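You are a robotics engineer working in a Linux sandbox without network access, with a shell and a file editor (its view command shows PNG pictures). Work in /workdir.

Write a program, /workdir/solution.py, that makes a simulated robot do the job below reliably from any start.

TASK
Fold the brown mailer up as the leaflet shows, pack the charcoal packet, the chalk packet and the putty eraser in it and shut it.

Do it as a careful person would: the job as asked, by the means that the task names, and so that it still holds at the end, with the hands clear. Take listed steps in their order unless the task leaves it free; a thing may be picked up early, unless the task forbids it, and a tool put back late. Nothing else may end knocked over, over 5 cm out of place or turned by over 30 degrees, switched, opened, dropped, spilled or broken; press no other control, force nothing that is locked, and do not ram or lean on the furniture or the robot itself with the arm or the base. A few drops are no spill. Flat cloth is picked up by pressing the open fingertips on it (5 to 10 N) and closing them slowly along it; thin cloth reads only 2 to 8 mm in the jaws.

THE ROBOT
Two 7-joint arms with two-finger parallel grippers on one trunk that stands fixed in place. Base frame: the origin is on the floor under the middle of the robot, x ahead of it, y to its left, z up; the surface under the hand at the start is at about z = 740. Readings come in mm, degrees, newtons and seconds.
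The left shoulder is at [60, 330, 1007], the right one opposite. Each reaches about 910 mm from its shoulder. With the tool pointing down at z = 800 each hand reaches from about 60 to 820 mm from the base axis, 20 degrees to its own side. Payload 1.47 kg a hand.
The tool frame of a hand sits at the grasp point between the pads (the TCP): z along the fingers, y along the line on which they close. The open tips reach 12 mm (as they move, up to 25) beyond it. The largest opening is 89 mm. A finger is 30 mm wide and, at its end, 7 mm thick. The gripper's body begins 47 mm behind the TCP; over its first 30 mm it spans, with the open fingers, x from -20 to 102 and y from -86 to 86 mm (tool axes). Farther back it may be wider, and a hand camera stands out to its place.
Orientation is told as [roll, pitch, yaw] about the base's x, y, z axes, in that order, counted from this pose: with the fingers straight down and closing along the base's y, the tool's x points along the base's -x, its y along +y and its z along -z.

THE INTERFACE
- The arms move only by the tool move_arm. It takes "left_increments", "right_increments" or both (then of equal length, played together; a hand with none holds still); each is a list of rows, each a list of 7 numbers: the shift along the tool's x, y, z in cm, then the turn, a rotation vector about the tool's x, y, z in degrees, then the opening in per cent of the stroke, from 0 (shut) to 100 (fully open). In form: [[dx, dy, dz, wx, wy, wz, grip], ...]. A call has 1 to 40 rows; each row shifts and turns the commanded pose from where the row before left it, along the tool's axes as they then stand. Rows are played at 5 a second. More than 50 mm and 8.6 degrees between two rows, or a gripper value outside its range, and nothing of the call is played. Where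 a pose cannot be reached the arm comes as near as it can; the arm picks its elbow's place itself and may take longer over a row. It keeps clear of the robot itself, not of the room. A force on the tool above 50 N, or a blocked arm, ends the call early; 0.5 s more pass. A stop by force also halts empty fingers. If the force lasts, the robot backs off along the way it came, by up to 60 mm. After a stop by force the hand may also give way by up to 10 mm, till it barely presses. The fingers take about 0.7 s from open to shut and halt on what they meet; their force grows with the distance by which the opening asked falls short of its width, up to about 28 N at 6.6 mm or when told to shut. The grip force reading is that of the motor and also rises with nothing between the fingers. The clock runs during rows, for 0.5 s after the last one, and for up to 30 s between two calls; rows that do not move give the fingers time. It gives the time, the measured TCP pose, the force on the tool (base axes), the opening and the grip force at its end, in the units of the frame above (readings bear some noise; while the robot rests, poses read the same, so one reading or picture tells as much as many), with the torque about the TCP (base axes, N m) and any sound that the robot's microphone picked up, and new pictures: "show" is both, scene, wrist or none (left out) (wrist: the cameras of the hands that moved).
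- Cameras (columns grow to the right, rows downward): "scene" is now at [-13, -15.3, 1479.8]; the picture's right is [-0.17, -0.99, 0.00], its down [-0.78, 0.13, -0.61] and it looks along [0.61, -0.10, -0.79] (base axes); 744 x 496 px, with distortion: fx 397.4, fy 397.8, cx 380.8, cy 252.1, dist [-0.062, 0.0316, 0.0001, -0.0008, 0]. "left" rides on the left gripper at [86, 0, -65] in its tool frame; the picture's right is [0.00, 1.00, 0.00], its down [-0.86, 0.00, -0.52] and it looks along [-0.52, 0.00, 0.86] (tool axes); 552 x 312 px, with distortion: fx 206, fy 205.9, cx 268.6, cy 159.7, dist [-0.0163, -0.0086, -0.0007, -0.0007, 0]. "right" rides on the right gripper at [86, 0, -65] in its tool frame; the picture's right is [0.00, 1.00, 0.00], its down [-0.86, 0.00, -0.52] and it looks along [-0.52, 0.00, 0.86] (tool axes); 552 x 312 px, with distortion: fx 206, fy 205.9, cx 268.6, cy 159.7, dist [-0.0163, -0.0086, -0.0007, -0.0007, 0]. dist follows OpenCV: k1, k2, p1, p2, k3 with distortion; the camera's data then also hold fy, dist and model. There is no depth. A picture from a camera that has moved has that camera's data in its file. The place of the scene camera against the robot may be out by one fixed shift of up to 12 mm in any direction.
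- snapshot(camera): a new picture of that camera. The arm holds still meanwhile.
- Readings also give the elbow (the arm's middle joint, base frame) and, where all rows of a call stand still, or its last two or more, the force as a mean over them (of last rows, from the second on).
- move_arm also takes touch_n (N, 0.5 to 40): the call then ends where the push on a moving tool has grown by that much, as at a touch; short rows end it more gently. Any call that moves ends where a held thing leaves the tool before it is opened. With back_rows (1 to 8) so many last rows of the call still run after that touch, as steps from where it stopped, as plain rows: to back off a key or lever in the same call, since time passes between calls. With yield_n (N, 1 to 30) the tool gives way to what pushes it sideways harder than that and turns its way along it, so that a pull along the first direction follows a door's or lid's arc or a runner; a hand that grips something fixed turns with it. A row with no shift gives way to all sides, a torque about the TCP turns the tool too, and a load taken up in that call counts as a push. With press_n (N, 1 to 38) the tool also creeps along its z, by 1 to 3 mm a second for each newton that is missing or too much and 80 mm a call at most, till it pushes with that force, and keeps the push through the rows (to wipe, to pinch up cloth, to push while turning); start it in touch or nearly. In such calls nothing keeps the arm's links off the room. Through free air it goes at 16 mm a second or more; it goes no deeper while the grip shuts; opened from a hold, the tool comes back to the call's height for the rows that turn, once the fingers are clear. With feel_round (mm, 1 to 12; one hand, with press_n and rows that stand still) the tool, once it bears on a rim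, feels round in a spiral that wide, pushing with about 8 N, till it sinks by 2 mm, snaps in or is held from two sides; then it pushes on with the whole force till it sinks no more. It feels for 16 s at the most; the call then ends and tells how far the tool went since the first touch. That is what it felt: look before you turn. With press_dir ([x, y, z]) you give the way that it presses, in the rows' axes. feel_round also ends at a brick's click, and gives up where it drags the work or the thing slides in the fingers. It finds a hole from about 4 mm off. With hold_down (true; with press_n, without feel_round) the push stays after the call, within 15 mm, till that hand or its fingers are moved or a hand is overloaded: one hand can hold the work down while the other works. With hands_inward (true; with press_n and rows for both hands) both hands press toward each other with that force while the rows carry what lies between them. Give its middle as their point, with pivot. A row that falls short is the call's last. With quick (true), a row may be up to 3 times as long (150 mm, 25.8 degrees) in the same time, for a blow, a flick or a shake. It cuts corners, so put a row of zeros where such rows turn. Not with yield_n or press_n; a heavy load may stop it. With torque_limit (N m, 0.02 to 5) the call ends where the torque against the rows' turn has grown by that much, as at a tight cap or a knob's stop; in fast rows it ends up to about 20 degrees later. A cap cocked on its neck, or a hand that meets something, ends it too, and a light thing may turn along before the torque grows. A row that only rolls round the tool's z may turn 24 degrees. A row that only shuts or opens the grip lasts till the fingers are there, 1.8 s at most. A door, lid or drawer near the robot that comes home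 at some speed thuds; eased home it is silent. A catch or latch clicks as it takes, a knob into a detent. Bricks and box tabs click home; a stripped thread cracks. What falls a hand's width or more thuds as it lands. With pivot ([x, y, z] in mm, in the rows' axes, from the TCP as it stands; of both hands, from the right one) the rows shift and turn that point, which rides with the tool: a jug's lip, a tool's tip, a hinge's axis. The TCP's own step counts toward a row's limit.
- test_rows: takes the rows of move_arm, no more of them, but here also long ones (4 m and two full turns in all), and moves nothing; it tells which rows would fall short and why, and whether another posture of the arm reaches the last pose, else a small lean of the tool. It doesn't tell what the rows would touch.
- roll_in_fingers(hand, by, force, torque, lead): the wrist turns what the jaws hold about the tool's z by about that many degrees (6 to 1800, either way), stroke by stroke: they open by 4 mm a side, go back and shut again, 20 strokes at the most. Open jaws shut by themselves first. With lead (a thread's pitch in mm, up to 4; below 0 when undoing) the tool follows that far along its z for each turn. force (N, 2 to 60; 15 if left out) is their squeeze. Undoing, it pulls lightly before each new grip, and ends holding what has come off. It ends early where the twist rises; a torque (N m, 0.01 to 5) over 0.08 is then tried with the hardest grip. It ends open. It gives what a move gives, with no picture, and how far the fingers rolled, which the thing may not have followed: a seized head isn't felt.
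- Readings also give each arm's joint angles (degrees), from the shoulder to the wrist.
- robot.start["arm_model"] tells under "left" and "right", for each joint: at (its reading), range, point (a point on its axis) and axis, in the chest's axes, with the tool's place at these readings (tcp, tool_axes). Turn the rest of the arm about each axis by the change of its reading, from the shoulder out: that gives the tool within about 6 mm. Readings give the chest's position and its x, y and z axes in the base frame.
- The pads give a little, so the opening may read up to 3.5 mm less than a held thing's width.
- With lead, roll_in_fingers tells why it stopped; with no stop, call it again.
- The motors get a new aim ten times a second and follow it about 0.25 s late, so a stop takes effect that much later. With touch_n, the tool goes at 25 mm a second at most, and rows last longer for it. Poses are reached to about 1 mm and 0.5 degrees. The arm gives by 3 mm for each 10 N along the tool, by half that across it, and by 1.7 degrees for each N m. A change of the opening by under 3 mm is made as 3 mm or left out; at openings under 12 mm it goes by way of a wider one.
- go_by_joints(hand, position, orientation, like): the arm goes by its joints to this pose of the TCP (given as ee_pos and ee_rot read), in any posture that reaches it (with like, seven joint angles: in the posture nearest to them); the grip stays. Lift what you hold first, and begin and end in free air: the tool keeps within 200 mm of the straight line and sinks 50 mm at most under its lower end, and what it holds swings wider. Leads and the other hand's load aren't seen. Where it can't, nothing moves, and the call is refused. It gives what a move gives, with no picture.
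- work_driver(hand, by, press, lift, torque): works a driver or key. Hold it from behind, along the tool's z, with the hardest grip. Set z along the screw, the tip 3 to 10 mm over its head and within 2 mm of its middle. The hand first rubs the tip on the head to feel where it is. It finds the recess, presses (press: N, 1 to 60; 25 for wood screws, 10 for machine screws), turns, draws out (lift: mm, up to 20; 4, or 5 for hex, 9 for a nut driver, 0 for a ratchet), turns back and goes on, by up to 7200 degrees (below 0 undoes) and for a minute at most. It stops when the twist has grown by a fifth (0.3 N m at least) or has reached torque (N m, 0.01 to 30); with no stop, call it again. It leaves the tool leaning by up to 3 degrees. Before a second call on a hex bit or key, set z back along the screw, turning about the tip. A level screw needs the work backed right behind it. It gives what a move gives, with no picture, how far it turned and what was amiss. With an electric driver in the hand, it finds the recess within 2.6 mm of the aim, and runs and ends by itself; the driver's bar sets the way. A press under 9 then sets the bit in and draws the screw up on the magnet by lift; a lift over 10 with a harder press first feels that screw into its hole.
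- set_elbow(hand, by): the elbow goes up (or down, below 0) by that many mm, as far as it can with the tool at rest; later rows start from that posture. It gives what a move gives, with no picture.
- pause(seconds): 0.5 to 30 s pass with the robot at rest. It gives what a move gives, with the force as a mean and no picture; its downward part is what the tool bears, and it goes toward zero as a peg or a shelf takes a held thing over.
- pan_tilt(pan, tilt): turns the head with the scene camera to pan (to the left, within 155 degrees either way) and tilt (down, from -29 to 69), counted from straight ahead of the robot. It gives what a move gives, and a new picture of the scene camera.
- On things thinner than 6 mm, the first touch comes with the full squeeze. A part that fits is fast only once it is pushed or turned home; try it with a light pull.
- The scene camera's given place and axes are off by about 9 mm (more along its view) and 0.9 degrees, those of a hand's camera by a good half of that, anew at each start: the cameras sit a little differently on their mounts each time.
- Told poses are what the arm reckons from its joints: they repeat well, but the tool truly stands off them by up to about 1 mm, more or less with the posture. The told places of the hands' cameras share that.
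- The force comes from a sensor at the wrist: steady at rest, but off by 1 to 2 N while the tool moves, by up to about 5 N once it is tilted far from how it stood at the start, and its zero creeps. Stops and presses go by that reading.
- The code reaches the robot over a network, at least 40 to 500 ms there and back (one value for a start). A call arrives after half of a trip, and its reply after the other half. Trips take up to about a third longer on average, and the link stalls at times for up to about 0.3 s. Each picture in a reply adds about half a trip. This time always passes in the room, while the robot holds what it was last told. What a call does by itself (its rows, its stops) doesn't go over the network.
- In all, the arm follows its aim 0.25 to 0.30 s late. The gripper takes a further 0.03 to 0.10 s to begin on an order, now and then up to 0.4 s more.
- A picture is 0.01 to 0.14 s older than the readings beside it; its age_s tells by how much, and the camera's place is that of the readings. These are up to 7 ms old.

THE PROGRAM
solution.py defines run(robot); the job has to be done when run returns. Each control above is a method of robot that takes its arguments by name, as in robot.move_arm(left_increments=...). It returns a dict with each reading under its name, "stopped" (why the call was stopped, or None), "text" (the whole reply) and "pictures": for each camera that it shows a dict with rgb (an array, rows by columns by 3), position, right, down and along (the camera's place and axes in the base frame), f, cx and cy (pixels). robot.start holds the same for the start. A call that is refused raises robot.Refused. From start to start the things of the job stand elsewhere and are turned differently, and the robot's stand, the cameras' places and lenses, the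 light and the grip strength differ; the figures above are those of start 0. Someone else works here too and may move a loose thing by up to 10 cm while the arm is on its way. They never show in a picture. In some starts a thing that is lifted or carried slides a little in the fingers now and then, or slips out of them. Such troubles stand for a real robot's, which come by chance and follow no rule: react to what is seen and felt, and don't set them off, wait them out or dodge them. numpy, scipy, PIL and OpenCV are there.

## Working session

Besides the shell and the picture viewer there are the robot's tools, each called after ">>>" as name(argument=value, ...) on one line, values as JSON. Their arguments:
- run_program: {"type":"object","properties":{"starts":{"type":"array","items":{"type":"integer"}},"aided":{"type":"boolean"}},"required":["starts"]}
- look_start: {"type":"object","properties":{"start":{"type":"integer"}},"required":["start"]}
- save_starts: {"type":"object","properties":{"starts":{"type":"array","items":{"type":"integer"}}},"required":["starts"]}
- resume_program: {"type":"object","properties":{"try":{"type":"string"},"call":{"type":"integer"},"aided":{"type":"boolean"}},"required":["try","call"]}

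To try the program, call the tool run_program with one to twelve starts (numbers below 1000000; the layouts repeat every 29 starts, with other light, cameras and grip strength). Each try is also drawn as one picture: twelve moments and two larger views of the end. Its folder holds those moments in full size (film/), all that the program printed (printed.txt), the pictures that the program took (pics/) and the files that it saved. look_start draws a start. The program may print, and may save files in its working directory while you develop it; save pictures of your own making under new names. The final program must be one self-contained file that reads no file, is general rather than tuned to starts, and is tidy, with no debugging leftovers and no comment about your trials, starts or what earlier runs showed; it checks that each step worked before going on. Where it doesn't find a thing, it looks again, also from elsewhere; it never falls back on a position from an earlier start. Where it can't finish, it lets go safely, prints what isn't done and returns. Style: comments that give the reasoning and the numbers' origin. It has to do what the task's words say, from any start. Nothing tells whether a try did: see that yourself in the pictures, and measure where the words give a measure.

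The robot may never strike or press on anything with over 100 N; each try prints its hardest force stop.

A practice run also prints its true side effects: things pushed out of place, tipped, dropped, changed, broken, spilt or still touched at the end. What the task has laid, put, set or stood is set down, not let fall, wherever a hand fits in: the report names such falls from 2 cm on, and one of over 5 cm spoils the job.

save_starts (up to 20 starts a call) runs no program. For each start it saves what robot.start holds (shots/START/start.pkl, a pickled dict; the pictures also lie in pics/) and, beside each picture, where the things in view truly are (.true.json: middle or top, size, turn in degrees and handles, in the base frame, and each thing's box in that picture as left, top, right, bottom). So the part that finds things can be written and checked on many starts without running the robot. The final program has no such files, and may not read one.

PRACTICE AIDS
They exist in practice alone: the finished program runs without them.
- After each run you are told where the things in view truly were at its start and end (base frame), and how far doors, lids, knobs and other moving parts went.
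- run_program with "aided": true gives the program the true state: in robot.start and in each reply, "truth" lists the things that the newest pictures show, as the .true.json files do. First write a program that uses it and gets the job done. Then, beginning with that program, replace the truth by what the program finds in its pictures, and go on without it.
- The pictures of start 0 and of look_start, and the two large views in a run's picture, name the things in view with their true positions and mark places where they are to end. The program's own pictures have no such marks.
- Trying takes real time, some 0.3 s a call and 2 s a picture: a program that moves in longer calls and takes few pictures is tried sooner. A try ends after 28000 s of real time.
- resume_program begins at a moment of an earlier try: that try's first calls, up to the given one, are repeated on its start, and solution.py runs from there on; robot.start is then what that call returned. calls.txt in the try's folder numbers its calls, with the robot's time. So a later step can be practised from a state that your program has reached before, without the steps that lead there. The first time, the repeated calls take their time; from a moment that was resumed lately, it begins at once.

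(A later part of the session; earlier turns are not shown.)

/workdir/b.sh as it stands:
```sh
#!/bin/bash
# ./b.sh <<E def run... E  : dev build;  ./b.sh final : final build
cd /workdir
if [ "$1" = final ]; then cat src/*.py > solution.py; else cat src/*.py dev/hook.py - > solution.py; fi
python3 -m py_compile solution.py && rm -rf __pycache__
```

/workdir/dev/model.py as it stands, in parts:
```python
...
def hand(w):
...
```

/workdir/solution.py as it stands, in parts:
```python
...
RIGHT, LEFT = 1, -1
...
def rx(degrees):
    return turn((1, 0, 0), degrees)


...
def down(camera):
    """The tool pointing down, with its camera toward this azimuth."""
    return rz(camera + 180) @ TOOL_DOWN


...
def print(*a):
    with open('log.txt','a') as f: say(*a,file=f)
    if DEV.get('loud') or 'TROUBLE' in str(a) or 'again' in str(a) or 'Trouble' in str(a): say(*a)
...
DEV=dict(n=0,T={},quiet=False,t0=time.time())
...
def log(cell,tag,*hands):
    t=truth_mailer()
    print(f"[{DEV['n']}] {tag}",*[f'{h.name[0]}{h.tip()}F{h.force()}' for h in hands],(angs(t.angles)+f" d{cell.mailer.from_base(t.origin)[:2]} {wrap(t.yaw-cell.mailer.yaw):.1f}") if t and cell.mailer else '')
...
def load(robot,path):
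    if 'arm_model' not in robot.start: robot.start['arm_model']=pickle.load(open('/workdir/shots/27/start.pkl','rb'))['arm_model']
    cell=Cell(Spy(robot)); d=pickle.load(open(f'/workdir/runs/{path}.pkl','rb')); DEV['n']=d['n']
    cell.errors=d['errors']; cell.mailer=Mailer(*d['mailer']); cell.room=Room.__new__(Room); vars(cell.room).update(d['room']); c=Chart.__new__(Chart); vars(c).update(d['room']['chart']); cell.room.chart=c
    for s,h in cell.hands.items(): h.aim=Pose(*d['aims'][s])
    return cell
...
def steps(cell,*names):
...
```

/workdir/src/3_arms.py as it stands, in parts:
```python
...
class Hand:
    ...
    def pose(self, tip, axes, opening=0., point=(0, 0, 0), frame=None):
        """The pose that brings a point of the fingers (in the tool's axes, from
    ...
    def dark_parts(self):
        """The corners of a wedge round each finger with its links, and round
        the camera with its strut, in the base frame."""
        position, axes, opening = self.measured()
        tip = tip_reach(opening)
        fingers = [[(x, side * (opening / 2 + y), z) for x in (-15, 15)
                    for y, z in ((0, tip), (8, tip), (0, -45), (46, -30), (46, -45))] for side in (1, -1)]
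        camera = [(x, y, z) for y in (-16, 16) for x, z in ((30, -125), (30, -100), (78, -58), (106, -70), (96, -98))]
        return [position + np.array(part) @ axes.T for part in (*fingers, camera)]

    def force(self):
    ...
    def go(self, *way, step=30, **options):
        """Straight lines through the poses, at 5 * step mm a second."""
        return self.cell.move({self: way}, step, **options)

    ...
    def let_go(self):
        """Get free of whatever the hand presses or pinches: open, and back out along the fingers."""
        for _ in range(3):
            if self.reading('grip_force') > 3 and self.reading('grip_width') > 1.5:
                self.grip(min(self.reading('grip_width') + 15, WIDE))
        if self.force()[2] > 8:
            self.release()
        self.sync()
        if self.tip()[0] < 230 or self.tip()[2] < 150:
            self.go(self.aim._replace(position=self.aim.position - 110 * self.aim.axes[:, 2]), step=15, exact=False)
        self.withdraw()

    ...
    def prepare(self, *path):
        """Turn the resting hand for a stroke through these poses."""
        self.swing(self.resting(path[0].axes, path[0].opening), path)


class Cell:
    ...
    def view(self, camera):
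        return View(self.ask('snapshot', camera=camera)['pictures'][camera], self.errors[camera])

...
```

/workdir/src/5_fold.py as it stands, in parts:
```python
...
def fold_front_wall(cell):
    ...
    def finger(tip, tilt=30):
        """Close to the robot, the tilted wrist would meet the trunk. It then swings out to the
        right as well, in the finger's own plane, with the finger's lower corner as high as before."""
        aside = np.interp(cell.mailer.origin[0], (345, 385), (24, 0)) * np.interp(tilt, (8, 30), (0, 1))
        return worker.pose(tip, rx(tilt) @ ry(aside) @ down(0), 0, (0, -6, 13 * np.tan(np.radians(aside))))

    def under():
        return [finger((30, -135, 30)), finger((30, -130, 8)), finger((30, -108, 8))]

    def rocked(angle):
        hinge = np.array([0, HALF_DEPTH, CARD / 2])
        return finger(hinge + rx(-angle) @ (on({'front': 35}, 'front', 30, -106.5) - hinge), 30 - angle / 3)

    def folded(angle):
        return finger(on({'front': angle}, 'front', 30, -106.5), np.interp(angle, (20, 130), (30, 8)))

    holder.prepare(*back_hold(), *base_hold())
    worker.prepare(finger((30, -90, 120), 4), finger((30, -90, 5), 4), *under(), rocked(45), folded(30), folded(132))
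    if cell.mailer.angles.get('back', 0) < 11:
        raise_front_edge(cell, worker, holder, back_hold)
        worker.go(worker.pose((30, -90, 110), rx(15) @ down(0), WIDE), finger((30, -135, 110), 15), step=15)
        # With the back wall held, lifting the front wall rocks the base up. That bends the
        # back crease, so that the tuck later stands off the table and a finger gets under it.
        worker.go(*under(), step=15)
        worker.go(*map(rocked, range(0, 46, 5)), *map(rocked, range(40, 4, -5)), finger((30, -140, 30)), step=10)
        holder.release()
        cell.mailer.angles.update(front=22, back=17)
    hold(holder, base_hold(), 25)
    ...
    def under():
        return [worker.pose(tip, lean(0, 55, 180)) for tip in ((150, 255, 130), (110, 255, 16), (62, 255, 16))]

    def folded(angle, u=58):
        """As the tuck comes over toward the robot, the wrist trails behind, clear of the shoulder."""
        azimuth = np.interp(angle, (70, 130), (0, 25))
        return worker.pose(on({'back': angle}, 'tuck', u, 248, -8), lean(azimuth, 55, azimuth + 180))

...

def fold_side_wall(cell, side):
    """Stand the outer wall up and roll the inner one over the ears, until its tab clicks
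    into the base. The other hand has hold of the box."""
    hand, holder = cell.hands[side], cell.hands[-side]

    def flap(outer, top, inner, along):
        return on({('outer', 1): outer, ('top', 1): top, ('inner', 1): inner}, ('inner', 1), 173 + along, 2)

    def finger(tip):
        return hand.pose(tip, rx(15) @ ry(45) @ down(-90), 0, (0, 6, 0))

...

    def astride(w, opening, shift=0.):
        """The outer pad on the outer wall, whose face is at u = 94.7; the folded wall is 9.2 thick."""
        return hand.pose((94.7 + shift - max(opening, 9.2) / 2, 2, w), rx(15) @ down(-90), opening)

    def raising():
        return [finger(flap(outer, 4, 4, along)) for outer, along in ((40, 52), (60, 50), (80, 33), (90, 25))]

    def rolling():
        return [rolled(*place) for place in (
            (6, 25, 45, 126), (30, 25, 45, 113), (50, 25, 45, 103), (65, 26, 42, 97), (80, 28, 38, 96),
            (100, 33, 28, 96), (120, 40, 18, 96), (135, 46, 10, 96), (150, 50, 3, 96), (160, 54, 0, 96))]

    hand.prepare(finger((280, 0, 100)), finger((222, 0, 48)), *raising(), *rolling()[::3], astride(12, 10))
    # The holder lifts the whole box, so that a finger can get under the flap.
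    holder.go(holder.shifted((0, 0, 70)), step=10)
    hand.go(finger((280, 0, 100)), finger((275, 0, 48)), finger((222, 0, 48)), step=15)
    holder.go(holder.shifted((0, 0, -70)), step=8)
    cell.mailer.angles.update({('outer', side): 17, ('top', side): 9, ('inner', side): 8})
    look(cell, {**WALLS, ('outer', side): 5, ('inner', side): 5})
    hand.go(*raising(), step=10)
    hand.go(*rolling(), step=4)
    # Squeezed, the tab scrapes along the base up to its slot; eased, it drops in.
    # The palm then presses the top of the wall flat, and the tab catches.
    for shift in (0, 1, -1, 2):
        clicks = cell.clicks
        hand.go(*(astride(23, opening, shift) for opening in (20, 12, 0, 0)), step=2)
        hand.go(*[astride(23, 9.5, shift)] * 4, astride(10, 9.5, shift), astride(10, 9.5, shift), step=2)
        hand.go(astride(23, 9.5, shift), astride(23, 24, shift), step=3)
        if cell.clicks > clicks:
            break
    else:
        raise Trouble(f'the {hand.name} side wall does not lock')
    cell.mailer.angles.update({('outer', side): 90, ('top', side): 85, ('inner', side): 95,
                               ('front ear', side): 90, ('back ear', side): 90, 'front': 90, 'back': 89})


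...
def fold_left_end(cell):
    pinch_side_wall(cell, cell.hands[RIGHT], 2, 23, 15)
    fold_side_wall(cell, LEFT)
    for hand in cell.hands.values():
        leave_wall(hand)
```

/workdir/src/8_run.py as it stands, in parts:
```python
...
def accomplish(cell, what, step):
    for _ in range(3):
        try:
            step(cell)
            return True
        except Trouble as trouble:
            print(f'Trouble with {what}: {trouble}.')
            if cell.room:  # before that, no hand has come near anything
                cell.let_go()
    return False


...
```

>>> run_program(starts=[7,36,21,28,17,33], aided=true)

```text
start 7: the program ran to its end; ended at 1035 s after 519 calls; force stops 0; side effects: none; picture: runs/087_start7/film.png
truly, at the start (base frame, mm): brown mailer middle [299.0, 194.0, 741.0], turned -82.0 degrees; charcoal packet middle [462.0, -105.0, 757.0], turned 15.0 degrees; brown mailer inside top [303.0, 195.0, 743.0], turned -82.0 degrees; chalk packet middle [480.0, -189.0, 757.0], turned 12.0 degrees; putty eraser middle [497.0, -269.0, 757.0], turned 9.0 degrees; brown mailer lid middle [472.0, 219.0, 741.0], turned to -0.0 degrees (shut 90.0, open 0.0); brown mailer left lid wing middle [455.0, 326.0, 741.0], turned to 0.0 degrees (shut 90.0, open 0.0); goods board middle [479.0, -185.0, 750.0], turned 12.0 degrees; brown mailer tuck flap middle [554.0, 231.0, 741.0], turned to -0.0 degrees (shut 90.0, open 0.0); brown mailer back wall middle [386.0, 207.0, 741.0], turned to -0.0 degrees (shut 90.0, open 0.0); brown mailer left back ear middle [369.0, 318.0, 741.0], turned to 0.0 degrees (shut 90.0, open 0.0); brown mailer right lid wing middle [486.0, 111.0, 741.0], turned to 0.0 degrees (shut 90.0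, open 0.0); brown mailer right back ear middle [401.0, 95.0, 741.0], turned to 0.0 degrees (shut 90.0, open 0.0); brown mailer left outer wall middle [281.0, 323.0, 741.0], turned to -0.0 degrees (shut 90.0, open 0.0); brown mailer left wall top middle [275.0, 362.0, 741.0], turned to 0.0 degrees (shut 90.0, open 0.0); mailer leaflet middle [759.0, 194.0, 873.0], turned -88.0 degrees
truly, at the end (base frame, mm): brown mailer right wall top middle [411.0, 104.0, 815.0], turned to 83.3 degrees (shut 90.0, open 0.0); brown mailer left wall top middle [408.0, 285.0, 815.0], turned to 89.6 degrees (shut 90.0, open 0.0); brown mailer right outer wall middle [411.0, 101.0, 778.0], turned to 89.7 degrees (shut 90.0, open 0.0); brown mailer right lid wing middle [414.0, 115.0, 786.0], turned to 96.0 degrees (shut 90.0, open 0.0); brown mailer left outer wall middle [408.0, 288.0, 778.0], turned to 89.6 degrees (shut 90.0, open 0.0); brown mailer left inner wall middle [408.0, 281.0, 779.0], turned to 89.9 degrees (shut 90.0, open 0.0); goods board middle [479.0, -185.0, 750.0], turned 12.0 degrees; brown mailer lid middle [410.0, 195.0, 812.0], turned to 91.4 degrees (shut 90.0, open 0.0); brown mailer front wall middle [358.0, 194.0, 778.0], turned to 89.3 degrees (shut 90.0, open 0.0); brown mailer back wall middle [461.0, 195.0, 778.0], turned to 91.0 degrees (shut 90.0, open 0.0)
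truly, parts that move: brown mailer lid turns from 90 (shut) to 0 (open) degrees: -0 at the start, -3.5 to 91.5 on the way, 91.4 at the end; brown mailer left lid wing turns from 90 (shut) to 0 (open) degrees: 0 at the start, -7 to 159.9 on the way, 95.4 at the end; brown mailer tuck flap turns from 90 (shut) to 0 (open) degrees: -0 at the start, -0 to 132.3 on the way, 88.3 at the end; brown mailer back wall turns from 90 (shut) to 0 (open) degrees: -0 at the start, -0 to 91.1 on the way, 91 at the end; brown mailer left back ear turns from 90 (shut) to 0 (open) degrees: 0 at the start, -0.9 to 139.3 on the way, 89.5 at the end; brown mailer right lid wing turns from 90 (shut) to 0 (open) degrees: 0 at the start, 0 to 160.8 on the way, 96 at the end; brown mailer right back ear turns from 90 (shut) to 0 (open) degrees: 0 at the start, -4.7 to 139.6 on the way, 89.5 at the end; brown mailer left outer wall turns from 90 (shut) to 0 (open) degrees: -0 at the start, -0 to 90.3 on the way, 89.6 at the end
ALL DONE

start 36: the program ran to its end; ended at 945 s after 539 calls; force stops 0; side effects: none; picture: runs/087_start36/film.png
truly, at the start (base frame, mm): brown mailer middle [299.0, 194.0, 741.0], turned -82.0 degrees; charcoal packet middle [462.0, -105.0, 757.0], turned 15.0 degrees; brown mailer inside top [303.0, 195.0, 743.0], turned -82.0 degrees; chalk packet middle [480.0, -189.0, 757.0], turned 12.0 degrees; putty eraser middle [497.0, -269.0, 757.0], turned 9.0 degrees; brown mailer right lid wing middle [486.0, 111.0, 741.0], turned to 0.0 degrees (shut 90.0, open 0.0); brown mailer lid middle [472.0, 219.0, 741.0], turned to -0.0 degrees (shut 90.0, open 0.0); brown mailer back wall middle [386.0, 207.0, 741.0], turned to -0.0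 degrees (shut 90.0, open 0.0); brown mailer right back ear middle [401.0, 95.0, 741.0], turned to 0.0 degrees (shut 90.0, open 0.0); brown mailer tuck flap middle [554.0, 231.0, 741.0], turned to -0.0 degrees (shut 90.0, open 0.0); goods board middle [479.0, -185.0, 750.0], turned 12.0 degrees; brown mailer left lid wing middle [455.0, 326.0, 741.0], turned to 0.0 degrees (shut 90.0, open 0.0); brown mailer right outer wall middle [317.0, 65.0, 741.0], turned to -0.0 degrees (shut 90.0, open 0.0); brown mailer left back ear middle [369.0, 318.0, 741.0], turned to 0.0 degrees (shut 90.0, open 0.0); brown mailer right wall top middle [323.0, 26.0, 741.0], turned to 0.0 degrees (shut 90.0, open 0.0); mailer leaflet middle [759.0, 194.0, 873.0], turned -88.0 degrees
truly, at the end (base frame, mm): brown mailer right wall top middle [409.0, 118.0, 815.0], turned to 84.0 degrees (shut 90.0, open 0.0); brown mailer left wall top middle [408.0, 298.0, 815.0], turned to 90.2 degrees (shut 90.0, open 0.0); brown mailer right outer wall middle [410.0, 115.0, 778.0], turned to 89.7 degrees (shut 90.0, open 0.0); brown mailer right lid wing middle [412.0, 128.0, 786.0], turned to 94.3 degrees (shut 90.0, open 0.0); brown mailer left outer wall middle [408.0, 302.0, 778.0], turned to 89.6 degrees (shut 90.0, open 0.0); brown mailer left inner wall middle [408.0, 294.0, 779.0], turned to 89.3 degrees (shut 90.0, open 0.0); goods board middle [479.0, -185.0, 750.0], turned 12.0 degrees; brown mailer lid middle [409.0, 208.0, 812.0], turned to 91.4 degrees (shut 90.0, open 0.0); brown mailer front wall middle [357.0, 208.0, 778.0], turned to 89.3 degrees (shut 90.0, open 0.0)
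truly, parts that move: brown mailer right lid wing turns from 90 (shut) to 0 (open) degrees: 0 at the start, 0 to 158.1 on the way, 94.3 at the end; brown mailer lid turns from 90 (shut) to 0 (open) degrees: -0 at the start, -2.5 to 91.5 on the way, 91.4 at the end; brown mailer back wall turns from 90 (shut) to 0 (open) degrees: -0 at the start, -0 to 91.1 on the way, 91 at the end; brown mailer right back ear turns from 90 (shut) to 0 (open) degrees: 0 at the start, -4.3 to 141.5 on the way, 89.5 at the end; brown mailer tuck flap turns from 90 (shut) to 0 (open) degrees: -0 at the start, -0 to 132.5 on the way, 88.3 at the end; brown mailer left lid wing turns from 90 (shut) to 0 (open) degrees: 0 at the start, -7.1 to 156.8 on the way, 93.3 at the end; brown mailer right outer wall turns from 90 (shut) to 0 (open) degrees: -0 at the start, -0 to 90.3 on the way, 89.7 at the end; brown mailer left back ear turns from 90 (shut) to 0 (open) degrees: 0 at the start, -1.2 to 133.1 on the way, 89.4 at the end
The putty eraser: it has moved. Trying again.
ALL DONE

start 21: the program ran to its end; ended at 1175 s after 558 calls; force stops 0; side effects: none; picture: runs/087_start21/film.png
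truly, at the start (base frame, mm): brown mailer middle [482.0, 220.0, 741.0], turned -105.0 degrees; charcoal packet middle [572.0, -239.0, 757.0], turned 145.0 degrees; brown mailer inside top [485.0, 218.0, 743.0], turned -105.0 degrees; chalk packet middle [626.0, -171.0, 757.0], turned 142.0 degrees; putty eraser middle [676.0, -107.0, 757.0], turned 138.0 degrees; brown mailer front wall middle [397.0, 243.0, 741.0], turned to -0.0 degrees (shut 90.0, open 0.0); brown mailer left outer wall middle [516.0, 345.0, 741.0], turned to -0.0 degrees (shut 90.0, open 0.0); brown mailer back wall middle [567.0, 196.0, 741.0], turned to -0.0 degrees (shut 90.0, open 0.0); brown mailer left front ear middle [428.0, 351.0, 741.0], turned to -0.0 degrees (shut 90.0, open 0.0); brown mailer left back ear middle [595.0, 305.0, 741.0], turned to 0.0 degrees (shut 90.0, open 0.0); brown mailer left wall top middle [527.0, 383.0, 741.0], turned to 0.0 degrees (shut 90.0, open 0.0); brown mailer right front ear middle [368.0, 134.0, 741.0], turned to -0.0 degrees (shut 90.0, open 0.0); brown mailer right outer wall middle [447.0, 94.0, 741.0], turned to -0.0 degrees (shut 90.0, open 0.0); brown mailer right back ear middle [535.0, 88.0, 741.0], turned to 0.0 degrees (shut 90.0, open 0.0); brown mailer left inner wall middle [537.0, 421.0, 741.0], turned to 0.0 degrees (shut 90.0, open 0.0); brown mailer lid middle [650.0, 173.0, 741.0], turned to -0.0 degrees (shut 90.0, open 0.0)
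truly, at the end (base frame, mm): brown mailer right wall top middle [434.0, 89.0, 815.0], turned to 76.2 degrees (shut 90.0, open 0.0); brown mailer left wall top middle [424.0, 269.0, 814.0], turned to 91.0 degrees (shut 90.0, open 0.0); brown mailer right outer wall middle [434.0, 85.0, 778.0], turned to 89.8 degrees (shut 90.0, open 0.0); brown mailer right inner wall middle [434.0, 92.0, 781.0], turned to 103.1 degrees (shut 90.0, open 0.0); brown mailer left outer wall middle [424.0, 272.0, 778.0], turned to 89.6 degrees (shut 90.0, open 0.0); brown mailer left inner wall middle [425.0, 265.0, 779.0], turned to 88.5 degrees (shut 90.0, open 0.0); brown mailer lid middle [429.0, 179.0, 812.0], turned to 91.3 degrees (shut 90.0, open 0.0); brown mailer front wall middle [377.0, 176.0, 778.0], turned to 89.3 degrees (shut 90.0, open 0.0); brown mailer back wall middle [480.0, 181.0, 778.0], turned to 91.0 degrees (shut 90.0, open 0.0); goods board middle [623.0, -174.0, 750.0], turned 142.0 degrees
truly, parts that move: brown mailer front wall turns from 90 (shut) to 0 (open) degrees: -0 at the start, -0 to 133.9 on the way, 89.3 at the end; brown mailer left outer wall turns from 90 (shut) to 0 (open) degrees: -0 at the start, -0 to 90.2 on the way, 89.6 at the end; brown mailer back wall turns from 90 (shut) to 0 (open) degrees: -0 at the start, -0 to 91.1 on the way, 91 at the end; brown mailer left front ear turns from 90 (shut) to 0 (open) degrees: -0 at the start, -0.4 to 139.5 on the way, 89.5 at the end; brown mailer left back ear turns from 90 (shut) to 0 (open) degrees: 0 at the start, -0.2 to 135.6 on the way, 89.5 at the end; brown mailer left wall top turns from 90 (shut) to 0 (open) degrees: 0 at the start, -0.1 to 99.3 on the way, 91 at the end; brown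 mailer right front ear turns from 90 (shut) to 0 (open) degrees: -0 at the start, -0.5 to 151.7 on the way, 89.5 at the end; brown mailer right outer wall turns from 90 (shut) to 0 (open) degrees: -0 at the start, -0 to 90.2 on the way, 89.8 at the end
The charcoal packet: it has moved. Trying again.
ALL DONE

start 28: the program ran to its end; ended at 1058 s after 556 calls; force stops 0; side effects: none; picture: runs/087_start28/film.png
truly, at the start (base frame, mm): brown mailer middle [435.0, 245.0, 741.0], turned -113.0 degrees; charcoal packet middle [540.0, -259.0, 757.0], turned 116.0 degrees; brown mailer inside top [439.0, 243.0, 743.0], turned -113.0 degrees; chalk packet middle [619.0, -226.0, 757.0], turned 113.0 degrees; putty eraser middle [695.0, -194.0, 757.0], turned 109.0 degrees; goods board middle [615.0, -228.0, 750.0], turned 113.0 degrees; brown mailer right outer wall middle [385.0, 125.0, 741.0], turned to -0.0 degrees (shut 90.0, open 0.0); brown mailer right wall top middle [369.0, 88.0, 741.0], turned to 0.0 degrees (shut 90.0, open 0.0); brown mailer right front ear middle [312.0, 174.0, 741.0], turned to -0.0 degrees (shut 90.0, open 0.0); brown mailer right inner wall middle [354.0, 52.0, 741.0], turned to 0.0 degrees (shut 90.0, open 0.0); brown mailer right back ear middle [471.0, 107.0, 741.0], turned to 0.0 degrees (shut 90.0, open 0.0); brown mailer front wall middle [354.0, 279.0, 741.0], turned to -0.0 degrees (shut 90.0, open 0.0); brown mailer back wall middle [516.0, 211.0, 741.0], turned to -0.0 degrees (shut 90.0, open 0.0); brown mailer right lid wing middle [553.0, 77.0, 741.0], turned to 0.0 degrees (shut 90.0, open 0.0); brown mailer lid middle [596.0, 177.0, 741.0], turned to -0.0 degrees (shut 90.0, open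 0.0); brown mailer left front ear middle [399.0, 382.0, 741.0], turned to -0.0 degrees (shut 90.0, open 0.0)
truly, at the end (base frame, mm): brown mailer middle [441.0, 118.0, 741.0], turned -88.0 degrees; brown mailer right wall top middle [444.0, 28.0, 815.0], turned to 84.7 degrees (shut 90.0, open 0.0); brown mailer left wall top middle [439.0, 208.0, 815.0], turned to 85.4 degrees (shut 90.0, open 0.0); brown mailer right outer wall middle [444.0, 25.0, 778.0], turned to 89.6 degrees (shut 90.0, open 0.0); brown mailer left outer wall middle [438.0, 212.0, 778.0], turned to 89.6 degrees (shut 90.0, open 0.0); brown mailer left inner wall middle [439.0, 204.0, 779.0], turned to 94.0 degrees (shut 90.0, open 0.0); brown mailer lid middle [441.0, 118.0, 812.0], turned to 91.3 degrees (shut 90.0, open 0.0); brown mailer front wall middle [389.0, 117.0, 778.0], turned to 89.3 degrees (shut 90.0, open 0.0); goods board middle [615.0, -228.0, 750.0], turned 113.0 degrees; brown mailer back wall middle [492.0, 120.0, 778.0], turned to 91.0 degrees (shut 90.0, open 0.0)
truly, parts that move: brown mailer right outer wall turns from 90 (shut) to 0 (open) degrees: -0 at the start, -0 to 90.3 on the way, 89.6 at the end; brown mailer right wall top turns from 90 (shut) to 0 (open) degrees: 0 at the start, -0.3 to 95.8 on the way, 84.7 at the end; brown mailer right front ear turns from 90 (shut) to 0 (open) degrees: -0 at the start, -0.1 to 148.4 on the way, 89.5 at the end; brown mailer right inner wall turns from 90 (shut) to 0 (open) degrees: 0 at the start, 0 to 109.7 on the way, 94.7 at the end; brown mailer right back ear turns from 90 (shut) to 0 (open) degrees: 0 at the start, -4 to 142.9 on the way, 89.5 at the end; brown mailer front wall turns from 90 (shut) to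 0 (open) degrees: -0 at the start, -0 to 134.2 on the way, 89.3 at the end; brown mailer back wall turns from 90 (shut) to 0 (open) degrees: -0 at the start, -0 to 91.1 on the way, 91 at the end; brown mailer right lid wing turns from 90 (shut) to 0 (open) degrees: 0 at the start, 0 to 162.5 on the way, 97 at the end
The charcoal packet: it has moved. Trying again.
ALL DONE

start 17: the program ran to its end; ended at 913 s after 546 calls; force stops 0; side effects: none; picture: runs/087_start17/film.png
truly, at the start (base frame, mm): brown mailer middle [324.0, 181.0, 741.0], turned -110.0 degrees; charcoal packet middle [397.0, -120.0, 757.0], turned 45.0 degrees; brown mailer inside top [328.0, 180.0, 743.0], turned -110.0 degrees; chalk packet middle [455.0, -184.0, 757.0], turned 42.0 degrees; putty eraser middle [509.0, -245.0, 757.0], turned 39.0 degrees; brown mailer back wall middle [407.0, 151.0, 741.0], turned to -0.0 degrees (shut 90.0, open 0.0); brown mailer lid middle [488.0, 121.0, 741.0], turned to -0.0 degrees (shut 90.0, open 0.0); brown mailer right lid wing middle [449.0, 19.0, 741.0], turned to 0.0 degrees (shut 90.0, open 0.0); brown mailer right back ear middle [366.0, 46.0, 741.0], turned to 0.0 degrees (shut 90.0, open 0.0); brown mailer left lid wing middle [525.0, 223.0, 741.0], turned to 0.0 degrees (shut 90.0, open 0.0); brown mailer left back ear middle [445.0, 257.0, 741.0], turned to 0.0 degrees (shut 90.0, open 0.0); brown mailer tuck flap middle [565.0, 92.0, 741.0], turned to -0.0 degrees (shut 90.0, open 0.0); goods board middle [452.0, -181.0, 750.0], turned 42.0 degrees; brown mailer right outer wall middle [279.0, 59.0, 741.0], turned to -0.0 degrees (shut 90.0, open 0.0); brown mailer left outer wall middle [369.0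, 303.0, 741.0], turned to -0.0 degrees (shut 90.0, open 0.0); brown mailer right wall top middle [265.0, 22.0, 741.0], turned to 0.0 degrees (shut 90.0, open 0.0)
truly, at the end (base frame, mm): brown mailer right wall top middle [435.0, 143.0, 815.0], turned to 82.3 degrees (shut 90.0, open 0.0); brown mailer left wall top middle [412.0, 322.0, 815.0], turned to 89.6 degrees (shut 90.0, open 0.0); brown mailer right outer wall middle [435.0, 140.0, 778.0], turned to 89.7 degrees (shut 90.0, open 0.0); brown mailer right lid wing middle [436.0, 153.0, 786.0], turned to 94.3 degrees (shut 90.0, open 0.0); brown mailer right inner wall middle [434.0, 147.0, 780.0], turned to 97.1 degrees (shut 90.0, open 0.0); brown mailer left outer wall middle [412.0, 325.0, 778.0], turned to 89.6 degrees (shut 90.0, open 0.0); brown mailer left inner wall middle [413.0, 318.0, 779.0], turned to 89.8 degrees (shut 90.0, open 0.0); goods board middle [452.0, -181.0, 750.0], turned 42.0 degrees; brown mailer lid middle [424.0, 232.0, 812.0], turned to 91.4 degrees (shut 90.0, open 0.0); brown mailer front wall middle [372.0, 226.0, 778.0], turned to 89.3 degrees (shut 90.0, open 0.0)
truly, parts that move: brown mailer back wall turns from 90 (shut) to 0 (open) degrees: -0 at the start, -0 to 91.1 on the way, 91 at the end; brown mailer lid turns from 90 (shut) to 0 (open) degrees: -0 at the start, -3.7 to 91.5 on the way, 91.4 at the end; brown mailer right lid wing turns from 90 (shut) to 0 (open) degrees: 0 at the start, 0 to 158.7 on the way, 94.3 at the end; brown mailer right back ear turns from 90 (shut) to 0 (open) degrees: 0 at the start, -4.3 to 137 on the way, 89.5 at the end; brown mailer left lid wing turns from 90 (shut) to 0 (open) degrees: 0 at the start, -7 to 160.5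 on the way, 95.8 at the end; brown mailer left back ear turns from 90 (shut) to 0 (open) degrees: 0 at the start, -1 to 136.5 on the way, 89.5 at the end; brown mailer tuck flap turns from 90 (shut) to 0 (open) degrees: -0 at the start, -0 to 132.3 on the way, 88.3 at the end; brown mailer right outer wall turns from 90 (shut) to 0 (open) degrees: -0 at the start, -0.1 to 90.3 on the way, 89.7 at the end
The putty eraser: it has moved. Trying again.
ALL DONE

start 33: the program ran to its end; ended at 936 s after 519 calls; force stops 0; side effects: none; picture: runs/087_start33/film.png
truly, at the start (base frame, mm): brown mailer middle [362.0, 103.0, 741.0], turned -87.0 degrees; charcoal packet middle [517.0, -376.0, 757.0], turned -154.0 degrees; brown mailer inside top [366.0, 104.0, 743.0], turned -87.0 degrees; chalk packet middle [484.0, -296.0, 757.0], turned -158.0 degrees; putty eraser middle [453.0, -220.0, 757.0], turned -161.0 degrees; brown mailer back wall middle [450.0, 109.0, 741.0], turned to -0.0 degrees (shut 90.0, open 0.0); brown mailer lid middle [536.0, 114.0, 741.0], turned to -0.0 degrees (shut 90.0, open 0.0); brown mailer right back ear middle [455.0, -4.0, 741.0], turned to 0.0 degrees (shut 90.0, open 0.0); brown mailer left back ear middle [441.0, 221.0, 741.0], turned to 0.0 degrees (shut 90.0, open 0.0); brown mailer right lid wing middle [541.0, 5.0, 741.0], turned to 0.0 degrees (shut 90.0, open 0.0); brown mailer left lid wing middle [528.0, 222.0, 741.0], turned to 0.0 degrees (shut 90.0, open 0.0); brown mailer right outer wall middle [369.0, -26.0, 741.0], turned to -0.0 degrees (shut 90.0, open 0.0); brown mailer left outer wall middle [354.0, 233.0, 741.0], turned to -0.0 degrees (shut 90.0, open 0.0); brown mailer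 tuck flap middle [618.0, 119.0, 741.0], turned to -0.0 degrees (shut 90.0, open 0.0); brown mailer front wall middle [274.0, 98.0, 741.0], turned to -0.0 degrees (shut 90.0, open 0.0); brown mailer right wall top middle [372.0, -66.0, 741.0], turned to 0.0 degrees (shut 90.0, open 0.0)
truly, at the end (base frame, mm): brown mailer right wall top middle [419.0, 3.0, 815.0], turned to 82.6 degrees (shut 90.0, open 0.0); brown mailer left wall top middle [414.0, 184.0, 815.0], turned to 89.1 degrees (shut 90.0, open 0.0); brown mailer right outer wall middle [420.0, 0.0, 778.0], turned to 89.7 degrees (shut 90.0, open 0.0); brown mailer right inner wall middle [419.0, 7.0, 780.0], turned to 96.7 degrees (shut 90.0, open 0.0); brown mailer left outer wall middle [414.0, 187.0, 778.0], turned to 89.6 degrees (shut 90.0, open 0.0); brown mailer left inner wall middle [414.0, 180.0, 779.0], turned to 90.3 degrees (shut 90.0, open 0.0); goods board middle [486.0, -300.0, 750.0], turned -157.0 degrees; brown mailer lid middle [417.0, 93.0, 812.0], turned to 91.4 degrees (shut 90.0, open 0.0); brown mailer front wall middle [365.0, 92.0, 778.0], turned to 89.3 degrees (shut 90.0, open 0.0); brown mailer back wall middle [468.0, 95.0, 778.0], turned to 91.0 degrees (shut 90.0, open 0.0)
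truly, parts that move: brown mailer back wall turns from 90 (shut) to 0 (open) degrees: -0 at the start, -0 to 91.1 on the way, 91 at the end; brown mailer lid turns from 90 (shut) to 0 (open) degrees: -0 at the start, -2.9 to 91.5 on the way, 91.4 at the end; brown mailer right back ear turns from 90 (shut) to 0 (open) degrees: 0 at the start, -3.7 to 141.1 on the way, 89.5 at the end; brown mailer left back ear turns from 90 (shut) to 0 (open) degrees: 0 at the start, -1.3 to 137.8 on the way, 89.4 at the end; brown mailer right lid wing turns from 90 (shut) to 0 (open) degrees: 0 at the start, 0 to 160.1 on the way, 95.4 at the end; brown mailer left lid wing turns from 90 (shut) to 0 (open) degrees: 0 at the start, -7.2 to 159.7 on the way, 95.3 at the end; brown mailer right outer wall turns from 90 (shut) to 0 (open) degrees: -0 at the start, -0.1 to 90.3 on the way, 89.7 at the end; brown mailer left outer wall turns from 90 (shut) to 0 (open) degrees: -0 at the start, -0 to 90.2 on the way, 89.6 at the end
ALL DONE
```

```bash
cd /workdir; for r in runs/087_* runs/085_start21 runs/085_start24 runs/084_start14; do echo -n "$r R: "; grep -oE '^\[[0-9]+\].* Ro(89|90) Rt[0-9]+' $r/log.txt | sed -E 's/^\[([0-9]+)\].* Rt([0-9]+)/\2/' | uniq | tr '\n' ' '; echo -n ' L: '; grep -oE ' Lo(89|90) Lt[0-9]+' $r/log.txt | sed -E 's/.*Lt//' | uniq | tr '\n' ' '; echo; done; awk '/== ears/,/== left/' runs/087_start21/log.txt | cut -c1-200; grep -n 'has moved' -B3 runs/087_*/log.txt | cut -c1-200
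```

```text
runs/087_start17 R: 82  L: 90 
runs/087_start21 R: 79 78 77 76  L: 92 91 
runs/087_start28 R: 85  L: 86 85 
runs/087_start33 R: 83  L: 90 89 
runs/087_start36 R: 84 85 84  L: 91 90 
runs/087_start7 R: 83 84 83  L: 91 90 
runs/085_start21 R: 82  L: 85 
runs/085_start24 R: 88 87 86  L: 87 
runs/084_start14 R: 86 87 86  L: 89 88 
== ears done at call 186 t=422s real=681s
[193] look n421 s0.30  | B66 F70 Lbe80 Lfe82 d[ 1.2 -0.7] 0.1
      MOVED [ 5.3 -3.5] -0.0
[196] grip l 0 -> 3.3 25N
[202] look n335 s0.27  | B76 F82 Lbe88 Lfe88 d[ 0.8 -0.8] 0.4
[208] look n376 s0.38  | B84 F89 Lbe90 Lfe90 d[ 0.6 -0.8] 0.2
[214] look n262 s0.35  | B83 F89 Lbe90 Lfe90 d[ 0.8 -1.6] -0.0
[218] held r[68.4 22.2 31.9]F[ 0.7 -1.1 -0.1] l[90.   1.9  9.6]F[ 0.7 -0.1  0.3] B83 F89 Rbe141 Lbe91 Lfe90 d[-0.1  0.3] 0.7
[223] gauge Rbe=82 40:-118/0/0 0:-231/-521/0 | B83 F89 Rbe84 Lbe90 Lfe90 d[ 0.4 -0.9] -0.2
[229] look n306 s0.35  | B83 F89 Lbe90 Lfe90 d[ 0.8 -0.1] -0.2
[233] held r[ 71.6 -26.8  48.6]F[ 1.   0.6 -0.1] l[89.2  2.4  9.5]F[ 0.5 -1.3  1.3] B82 F88 Rbe84 Rfe152 Lbe89 Lfe89 d[ 1.5 -0.7] -0.5
[238] gauge Rfe=82 40:0/0/0 0:0/-16/0 | B82 F88 Rbe84 Rfe90 Lbe90 Lfe90 d[ 0.2 -1.4] -0.1
[246] look n335 s0.33 Ro~20 Ri~0 | B82 F88 Ro16 Rt8 Ri8 Lbe90 Lfe90 d[ 2.6 -1.3] 0.1
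   >254 move heard: click
== right done at call 260 t=587s real=1064s
[266] look n544 s0.33  | B88 F88 Ro90 Rt79 Ri100 Rbe90 Rfe90 d[ 0.6 -0.2] 0.2
[268] grip r 0 -> 9.3 28N
[269] grip l 0 -> 0.0 23N
[269] STRAIN l 11 swing < prepare < fold_side_wall < fold_left_end
[277] look n310 s0.28  | B88 F88 Ro90 Rt79 Ri101 Rbe90 Lo17 Lt8 Li8 d[ 0.3 -1.1] 0.1
   >281 move heard: click
== left done at call 288 t=658s real=1190s
runs/087_start17/log.txt-70-[334] fit putty (0, 1, 2, 5) err[ 2.  -2.4 -3. ] -0.2 pitch0.0/0 [485.9  28.1  14. ]
runs/087_start17/log.txt-71-[337] fit putty (0, 1, 2, 5) err[ 1.9 -1.  -1.4] -0.8 pitch0.0/0 [484.5  28.1  15.6]
runs/087_start17/log.txt-72-[340] fit putty (0, 1, 2, 5) err[ 23.4 -11.1  -0.7] 3.7 pitch0.0/0 [454.4 -16.3  16.3]
runs/087_start17/log.txt:73:The putty eraser: it has moved. Trying again.
--
runs/087_start21/log.txt-84-[383] fit charc (0, 1, 2, 5) err[0.7 1.7 4.1] 0.0 pitch0.0/0 [424.5 105.2  21.1]
runs/087_start21/log.txt-85-[386] fit charc (0, 1, 2, 5) err[ 1.2  1.1 -0. ] -0.2 pitch0.0/0 [425.1 105.7  17. ]
runs/087_start21/log.txt-86-[389] fit charc (0, 1, 2, 5) err[ 2.6  2.5 -4.3] -0.0 pitch0.0/0 [358.6 150.6  12.7]
runs/087_start21/log.txt:87:The charcoal packet: it has moved. Trying again.
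--
runs/087_start28/log.txt-84-[381] fit charc (0, 1, 2, 5) err[-0.4  0.4  4.3] 0.5 pitch0.0/0 [380.3  85.1  21.3]
runs/087_start28/log.txt-85-[384] fit charc (0, 1, 2, 5) err[ 0.4 -1.3  5.1] 0.5 pitch0.0/0 [382.   85.8  22.1]
runs/087_start28/log.txt-86-[387] fit charc (0, 1, 2, 5) err[ 1.7 -1.7 -2.6] 0.9 pitch0.0/0 [369.5 141.4  14.4]
runs/087_start28/log.txt:87:The charcoal packet: it has moved. Trying again.
--
runs/087_start36/log.txt-68-[326] fit putty (0, 1, 2, 5) err[ 1.2 -2.5 -7.2] 0.0 pitch0.0/0 [477.1  85.9   9.8]
runs/087_start36/log.txt-69-[329] fit putty (0, 1, 2, 5) err[ 0.6 -1.5 -2.5] -0.5 pitch0.0/0 [476.1  85.3  14.5]
runs/087_start36/log.txt-70-[332] fit putty (0, 1, 2, 5) err[ -9.1 -31.6  -1.1] -4.8 pitch0.0/0 [425.1  98.2  15.9]
runs/087_start36/log.txt:71:The putty eraser: it has moved. Trying again.
```

```bash
cd /workdir && python3 - <<'E'
def rep(a,b):
    global s
    assert s.count(a)==1,a
    s=s.replace(a,b)
p='src/5_fold.py'; s=open(p).read()
rep('''def fold_side_wall(cell, side):
''','''def astride(hand, w, opening, shift=0.):
    """Astride a side wall, the outer pad on its outer face at u = 94.7. The double wall is 9.2 thick."""
    return hand.pose((94.7 + shift - max(opening, 9.2) / 2, 2, w), rx(15) @ down(-90), opening)


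def flatten_wall_top(hand, shift=0.):
    """Ease the pinch on a side wall and press its top flat with the palm. The palm
    meets it with the fingertips at w = 17; aiming 7 mm lower gives about 25 N."""
    eased, pressed = astride(hand, 23, 9.5, shift), astride(hand, 10, 9.5, shift)
    hand.go(*[eased] * 4, pressed, pressed, step=2)
    hand.go(eased, astride(hand, 23, 24, shift), step=3)


def fold_side_wall(cell, side):
''')
rep('''    def astride(w, opening, shift=0.):
        """The outer pad on the outer wall, whose face is at u = 94.7; the folded wall is 9.2 thick."""
        return hand.pose((94.7 + shift - max(opening, 9.2) / 2, 2, w), rx(15) @ down(-90), opening)

''','')
rep("""*raising(), *rolling()[::3], astride(12, 10))""","""*raising(), *rolling()[::3], astride(hand, 12, 10))""")
rep("""    # Squeezed, the tab scrapes along the base up to its slot; eased, it drops in.
    # The palm then presses the top of the wall flat, and the tab catches.
    for shift in (0, 1, -1, 2):
        clicks = cell.clicks
        hand.go(*(astride(23, opening, shift) for opening in (20, 12, 0, 0)), step=2)
        hand.go(*[astride(23, 9.5, shift)] * 4, astride(10, 9.5, shift), astride(10, 9.5, shift), step=2)
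        hand.go(astride(23, 9.5, shift), astride(23, 24, shift), step=3)
""","""    # Squeezed, the tab scrapes along the base up to its slot. Eased, it drops in; pressed, it catches.
    for shift in (0, 1, -1, 2):
        clicks = cell.clicks
        hand.go(*(astride(hand, 23, opening, shift) for opening in (20, 12, 0, 0)), step=2)
        flatten_wall_top(hand, shift)
""")
rep("""    fold_side_wall(cell, LEFT)
""","""    fold_side_wall(cell, LEFT)
    # Only now are the long walls quite upright, so that the ears no longer hold the right top up.
    flatten_wall_top(cell.hands[RIGHT])
""")
rep("""    worker.prepare(finger((30, -90, 120), 4), finger((30, -90, 5), 4), *under(), rocked(45), folded(30), folded(132))
""","""    worker.prepare(finger((30, -90, 120), 4), finger((30, -90, 5), 4),
                   *under(), rocked(45), folded(30), folded(132))
""")
open(p,'w').write(s)
p='src/3_arms.py'; s=open(p).read()
rep("""        camera = [(x, y, z) for y in (-16, 16) for x, z in ((30, -125), (30, -100), (78, -58), (106, -70), (96, -98))]
""","""        camera = [(x, y, z) for y in (-16, 16)
                  for x, z in ((30, -125), (30, -100), (78, -58), (106, -70), (96, -98))]
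""")
rep("""            self.go(self.aim._replace(position=self.aim.position - 110 * self.aim.axes[:, 2]), step=15, exact=False)
""","""            behind = self.aim.position - 110 * self.aim.axes[:, 2]
            self.go(self.aim._replace(position=behind), step=15, exact=False)
""")
open(p,'w').write(s)
p='src/8_run.py'; s=open(p).read()
rep("""        except Trouble as trouble:
""","""        except (Trouble, ValueError, cv2.error) as trouble:  # the last two: a picture with nothing to fit
""")
open(p,'w').write(s)
E
./b.sh final; awk 'length>115{print FILENAME": "FNR": "length}' solution.py; python3 -m pyflakes solution.py 2>&1 | head; python3 - <<'E'
import ast,collections
t=ast.parse(open('/workdir/solution.py').read())
use=collections.Counter(n.id for n in ast.walk(t) if isinstance(n,ast.Name) and isinstance(n.ctx,ast.Load))+collections.Counter(n.attr for n in ast.walk(t) if isinstance(n,ast.Attribute) and isinstance(n.ctx,ast.Load))
for n in ast.walk(t):
    if isinstance(n,(ast.FunctionDef,ast.ClassDef)) and not use[n.name] and not n.name.startswith('__'): print('unused',n.name)
    if isinstance(n,ast.Name) and isinstance(n.ctx,ast.Store) and not use[n.id] and n.id!='_': print('unused var',n.id,n.lineno)
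    if isinstance(n,ast.FunctionDef):
        names={m.id for m in ast.walk(n) if isinstance(m,ast.Name) and isinstance(m.ctx,ast.Load)}
        for a in n.args.args:
            if a.arg not in names and a.arg!='self': print('unused arg',n.name,a.arg)
        for m in ast.walk(n):
            if isinstance(m,ast.Name) and isinstance(m.ctx,ast.Store) and m.id not in names and m.id!='_': print('unused local',n.name,m.id)
E
./b.sh <<'E'
def run(robot):
    DEV['aided']=True
    cell=load(robot,'087_start21/state_right'); steps(cell,'left'); cell.view('scene'); DEV['loud']=True; log(cell,'end')
E
```

```text
python3.13: No module named pyflakes
unused run
```

>>> resume_program(try="087_start21", call=260, aided=true)

```text
start 21: the program ran to its end; ended at 663 s after 31 calls; force stops 0; side effects: none; picture: runs/088_start21/film.png
truly, at the start (base frame, mm): brown mailer middle [482.0, 220.0, 741.0], turned -105.0 degrees; charcoal packet middle [572.0, -239.0, 757.0], turned 145.0 degrees; brown mailer inside top [485.0, 218.0, 743.0], turned -105.0 degrees; chalk packet middle [626.0, -171.0, 757.0], turned 142.0 degrees; putty eraser middle [676.0, -107.0, 757.0], turned 138.0 degrees; brown mailer front wall middle [397.0, 243.0, 741.0], turned to -0.0 degrees (shut 90.0, open 0.0); brown mailer left outer wall middle [516.0, 345.0, 741.0], turned to -0.0 degrees (shut 90.0, open 0.0); brown mailer back wall middle [567.0, 196.0, 741.0], turned to -0.0 degrees (shut 90.0, open 0.0); brown mailer left front ear middle [428.0, 351.0, 741.0], turned to -0.0 degrees (shut 90.0, open 0.0); brown mailer left back ear middle [595.0, 305.0, 741.0], turned to 0.0 degrees (shut 90.0, open 0.0); brown mailer left wall top middle [527.0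, 383.0, 741.0], turned to 0.0 degrees (shut 90.0, open 0.0); brown mailer right front ear middle [368.0, 134.0, 741.0], turned to -0.0 degrees (shut 90.0, open 0.0); brown mailer right outer wall middle [447.0, 94.0, 741.0], turned to -0.0 degrees (shut 90.0, open 0.0); brown mailer right back ear middle [535.0, 88.0, 741.0], turned to 0.0 degrees (shut 90.0, open 0.0); brown mailer left inner wall middle [537.0, 421.0, 741.0], turned to 0.0 degrees (shut 90.0, open 0.0); brown mailer lid middle [650.0, 173.0, 741.0], turned to -0.0 degrees (shut 90.0, open 0.0)
truly, at the end (base frame, mm): brown mailer middle [441.0, 177.0, 741.0], turned -87.0 degrees; charcoal packet middle [572.0, -239.0, 757.0], turned 145.0 degrees; brown mailer inside top [445.0, 177.0, 743.0], turned -87.0 degrees; chalk packet middle [626.0, -171.0, 757.0], turned 142.0 degrees; putty eraser middle [676.0, -107.0, 757.0], turned 138.0 degrees; brown mailer left lid wing middle [487.0, 289.0, 863.0], turned to 0.2 degrees (shut 90.0, open 0.0); brown mailer right lid wing middle [500.0, 71.0, 863.0], turned to 0.1 degrees (shut 90.0, open 0.0); brown mailer tuck flap middle [494.0, 180.0, 947.0], turned to 0.1 degrees (shut 90.0, open 0.0); brown mailer left wall top middle [436.0, 267.0, 814.0], turned to 93.9 degrees (shut 90.0, open 0.0); brown mailer right wall top middle [446.0, 87.0, 815.0], turned to 84.9 degrees (shut 90.0, open 0.0); brown mailer left outer wall middle [436.0, 270.0, 778.0], turned to 89.6 degrees (shut 90.0, open 0.0); brown mailer right outer wall middle [446.0, 84.0, 778.0], turned to 89.6 degrees (shut 90.0, open 0.0); brown mailer left front ear middle [407.0, 265.0, 777.0], turned to 89.5 degrees (shut 90.0, open 0.0); brown mailer lid middle [493.0, 180.0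, 864.0], turned to 0.4 degrees (shut 90.0, open 0.0); brown mailer right inner wall middle [446.0, 91.0, 779.0], turned to 94.5 degrees (shut 90.0, open 0.0); brown mailer left inner wall middle [436.0, 263.0, 778.0], turned to 85.5 degrees (shut 90.0, open 0.0)
truly, parts that move: brown mailer front wall turns from 90 (shut) to 0 (open) degrees: -0 at the start, -0 to 133.9 on the way, 89.3 at the end; brown mailer left outer wall turns from 90 (shut) to 0 (open) degrees: -0 at the start, -0 to 90.2 on the way, 89.6 at the end; brown mailer back wall turns from 90 (shut) to 0 (open) degrees: -0 at the start, -0 to 89.3 on the way, 89.3 at the end; brown mailer left front ear turns from 90 (shut) to 0 (open) degrees: -0 at the start, -1.3 to 140.8 on the way, 89.5 at the end; brown mailer left back ear turns from 90 (shut) to 0 (open) degrees: 0 at the start, -1 to 138.8 on the way, 89.5 at the end; brown mailer left wall top turns from 90 (shut) to 0 (open) degrees: 0 at the start, -0.1 to 99.2 on the way, 93.9 at the end; brown mailer right front ear turns from 90 (shut) to 0 (open) degrees: -0 at the start, -1.3 to 151.1 on the way, 89.5 at the end; brown mailer right outer wall turns from 90 (shut) to 0 (open) degrees: -0 at the start, -0 to 90.3 on the way, 89.6 at the end
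ALL DONE
[291] end Ro90 Rt85 Ri94 Rfe90 Lo90 Lt94 Lfe90 d[ 1.2 -0.7] 0.0
```

```bash
cd /workdir && cut -c1-150 runs/088_start21/log.txt; ./b.sh final; cp solution.py /tmp/final_089.py; grep -c . solution.py; grep -n -i -E 'pickle|open\(|DEV|truth' solution.py
```

```text
[266] look n532 s0.35  | B88 F88 Ro90 Rt84 Ri95 Rbe89 Rfe89 d[ 0.7 -0.3] 0.3
[268] grip r 0 -> 9.6 28N
[269] grip l 0 -> 0.0 23N
[269] STRAIN l 11 swing < prepare < fold_side_wall < fold_left_end
[277] look n290 s0.30 Lo~20 Li~3 | B88 F88 Ro90 Rt84 Ri96 Rbe90 Lo16 Lt8 Li7 d[ 0.2 -1.5] 0.1
   >281 move heard: click
== left done at call 290 t=662s real=922s
[291] end Ro90 Rt85 Ri94 Rfe90 Lo90 Lt94 Lfe90 d[ 1.2 -0.7] 0.0
1417
```

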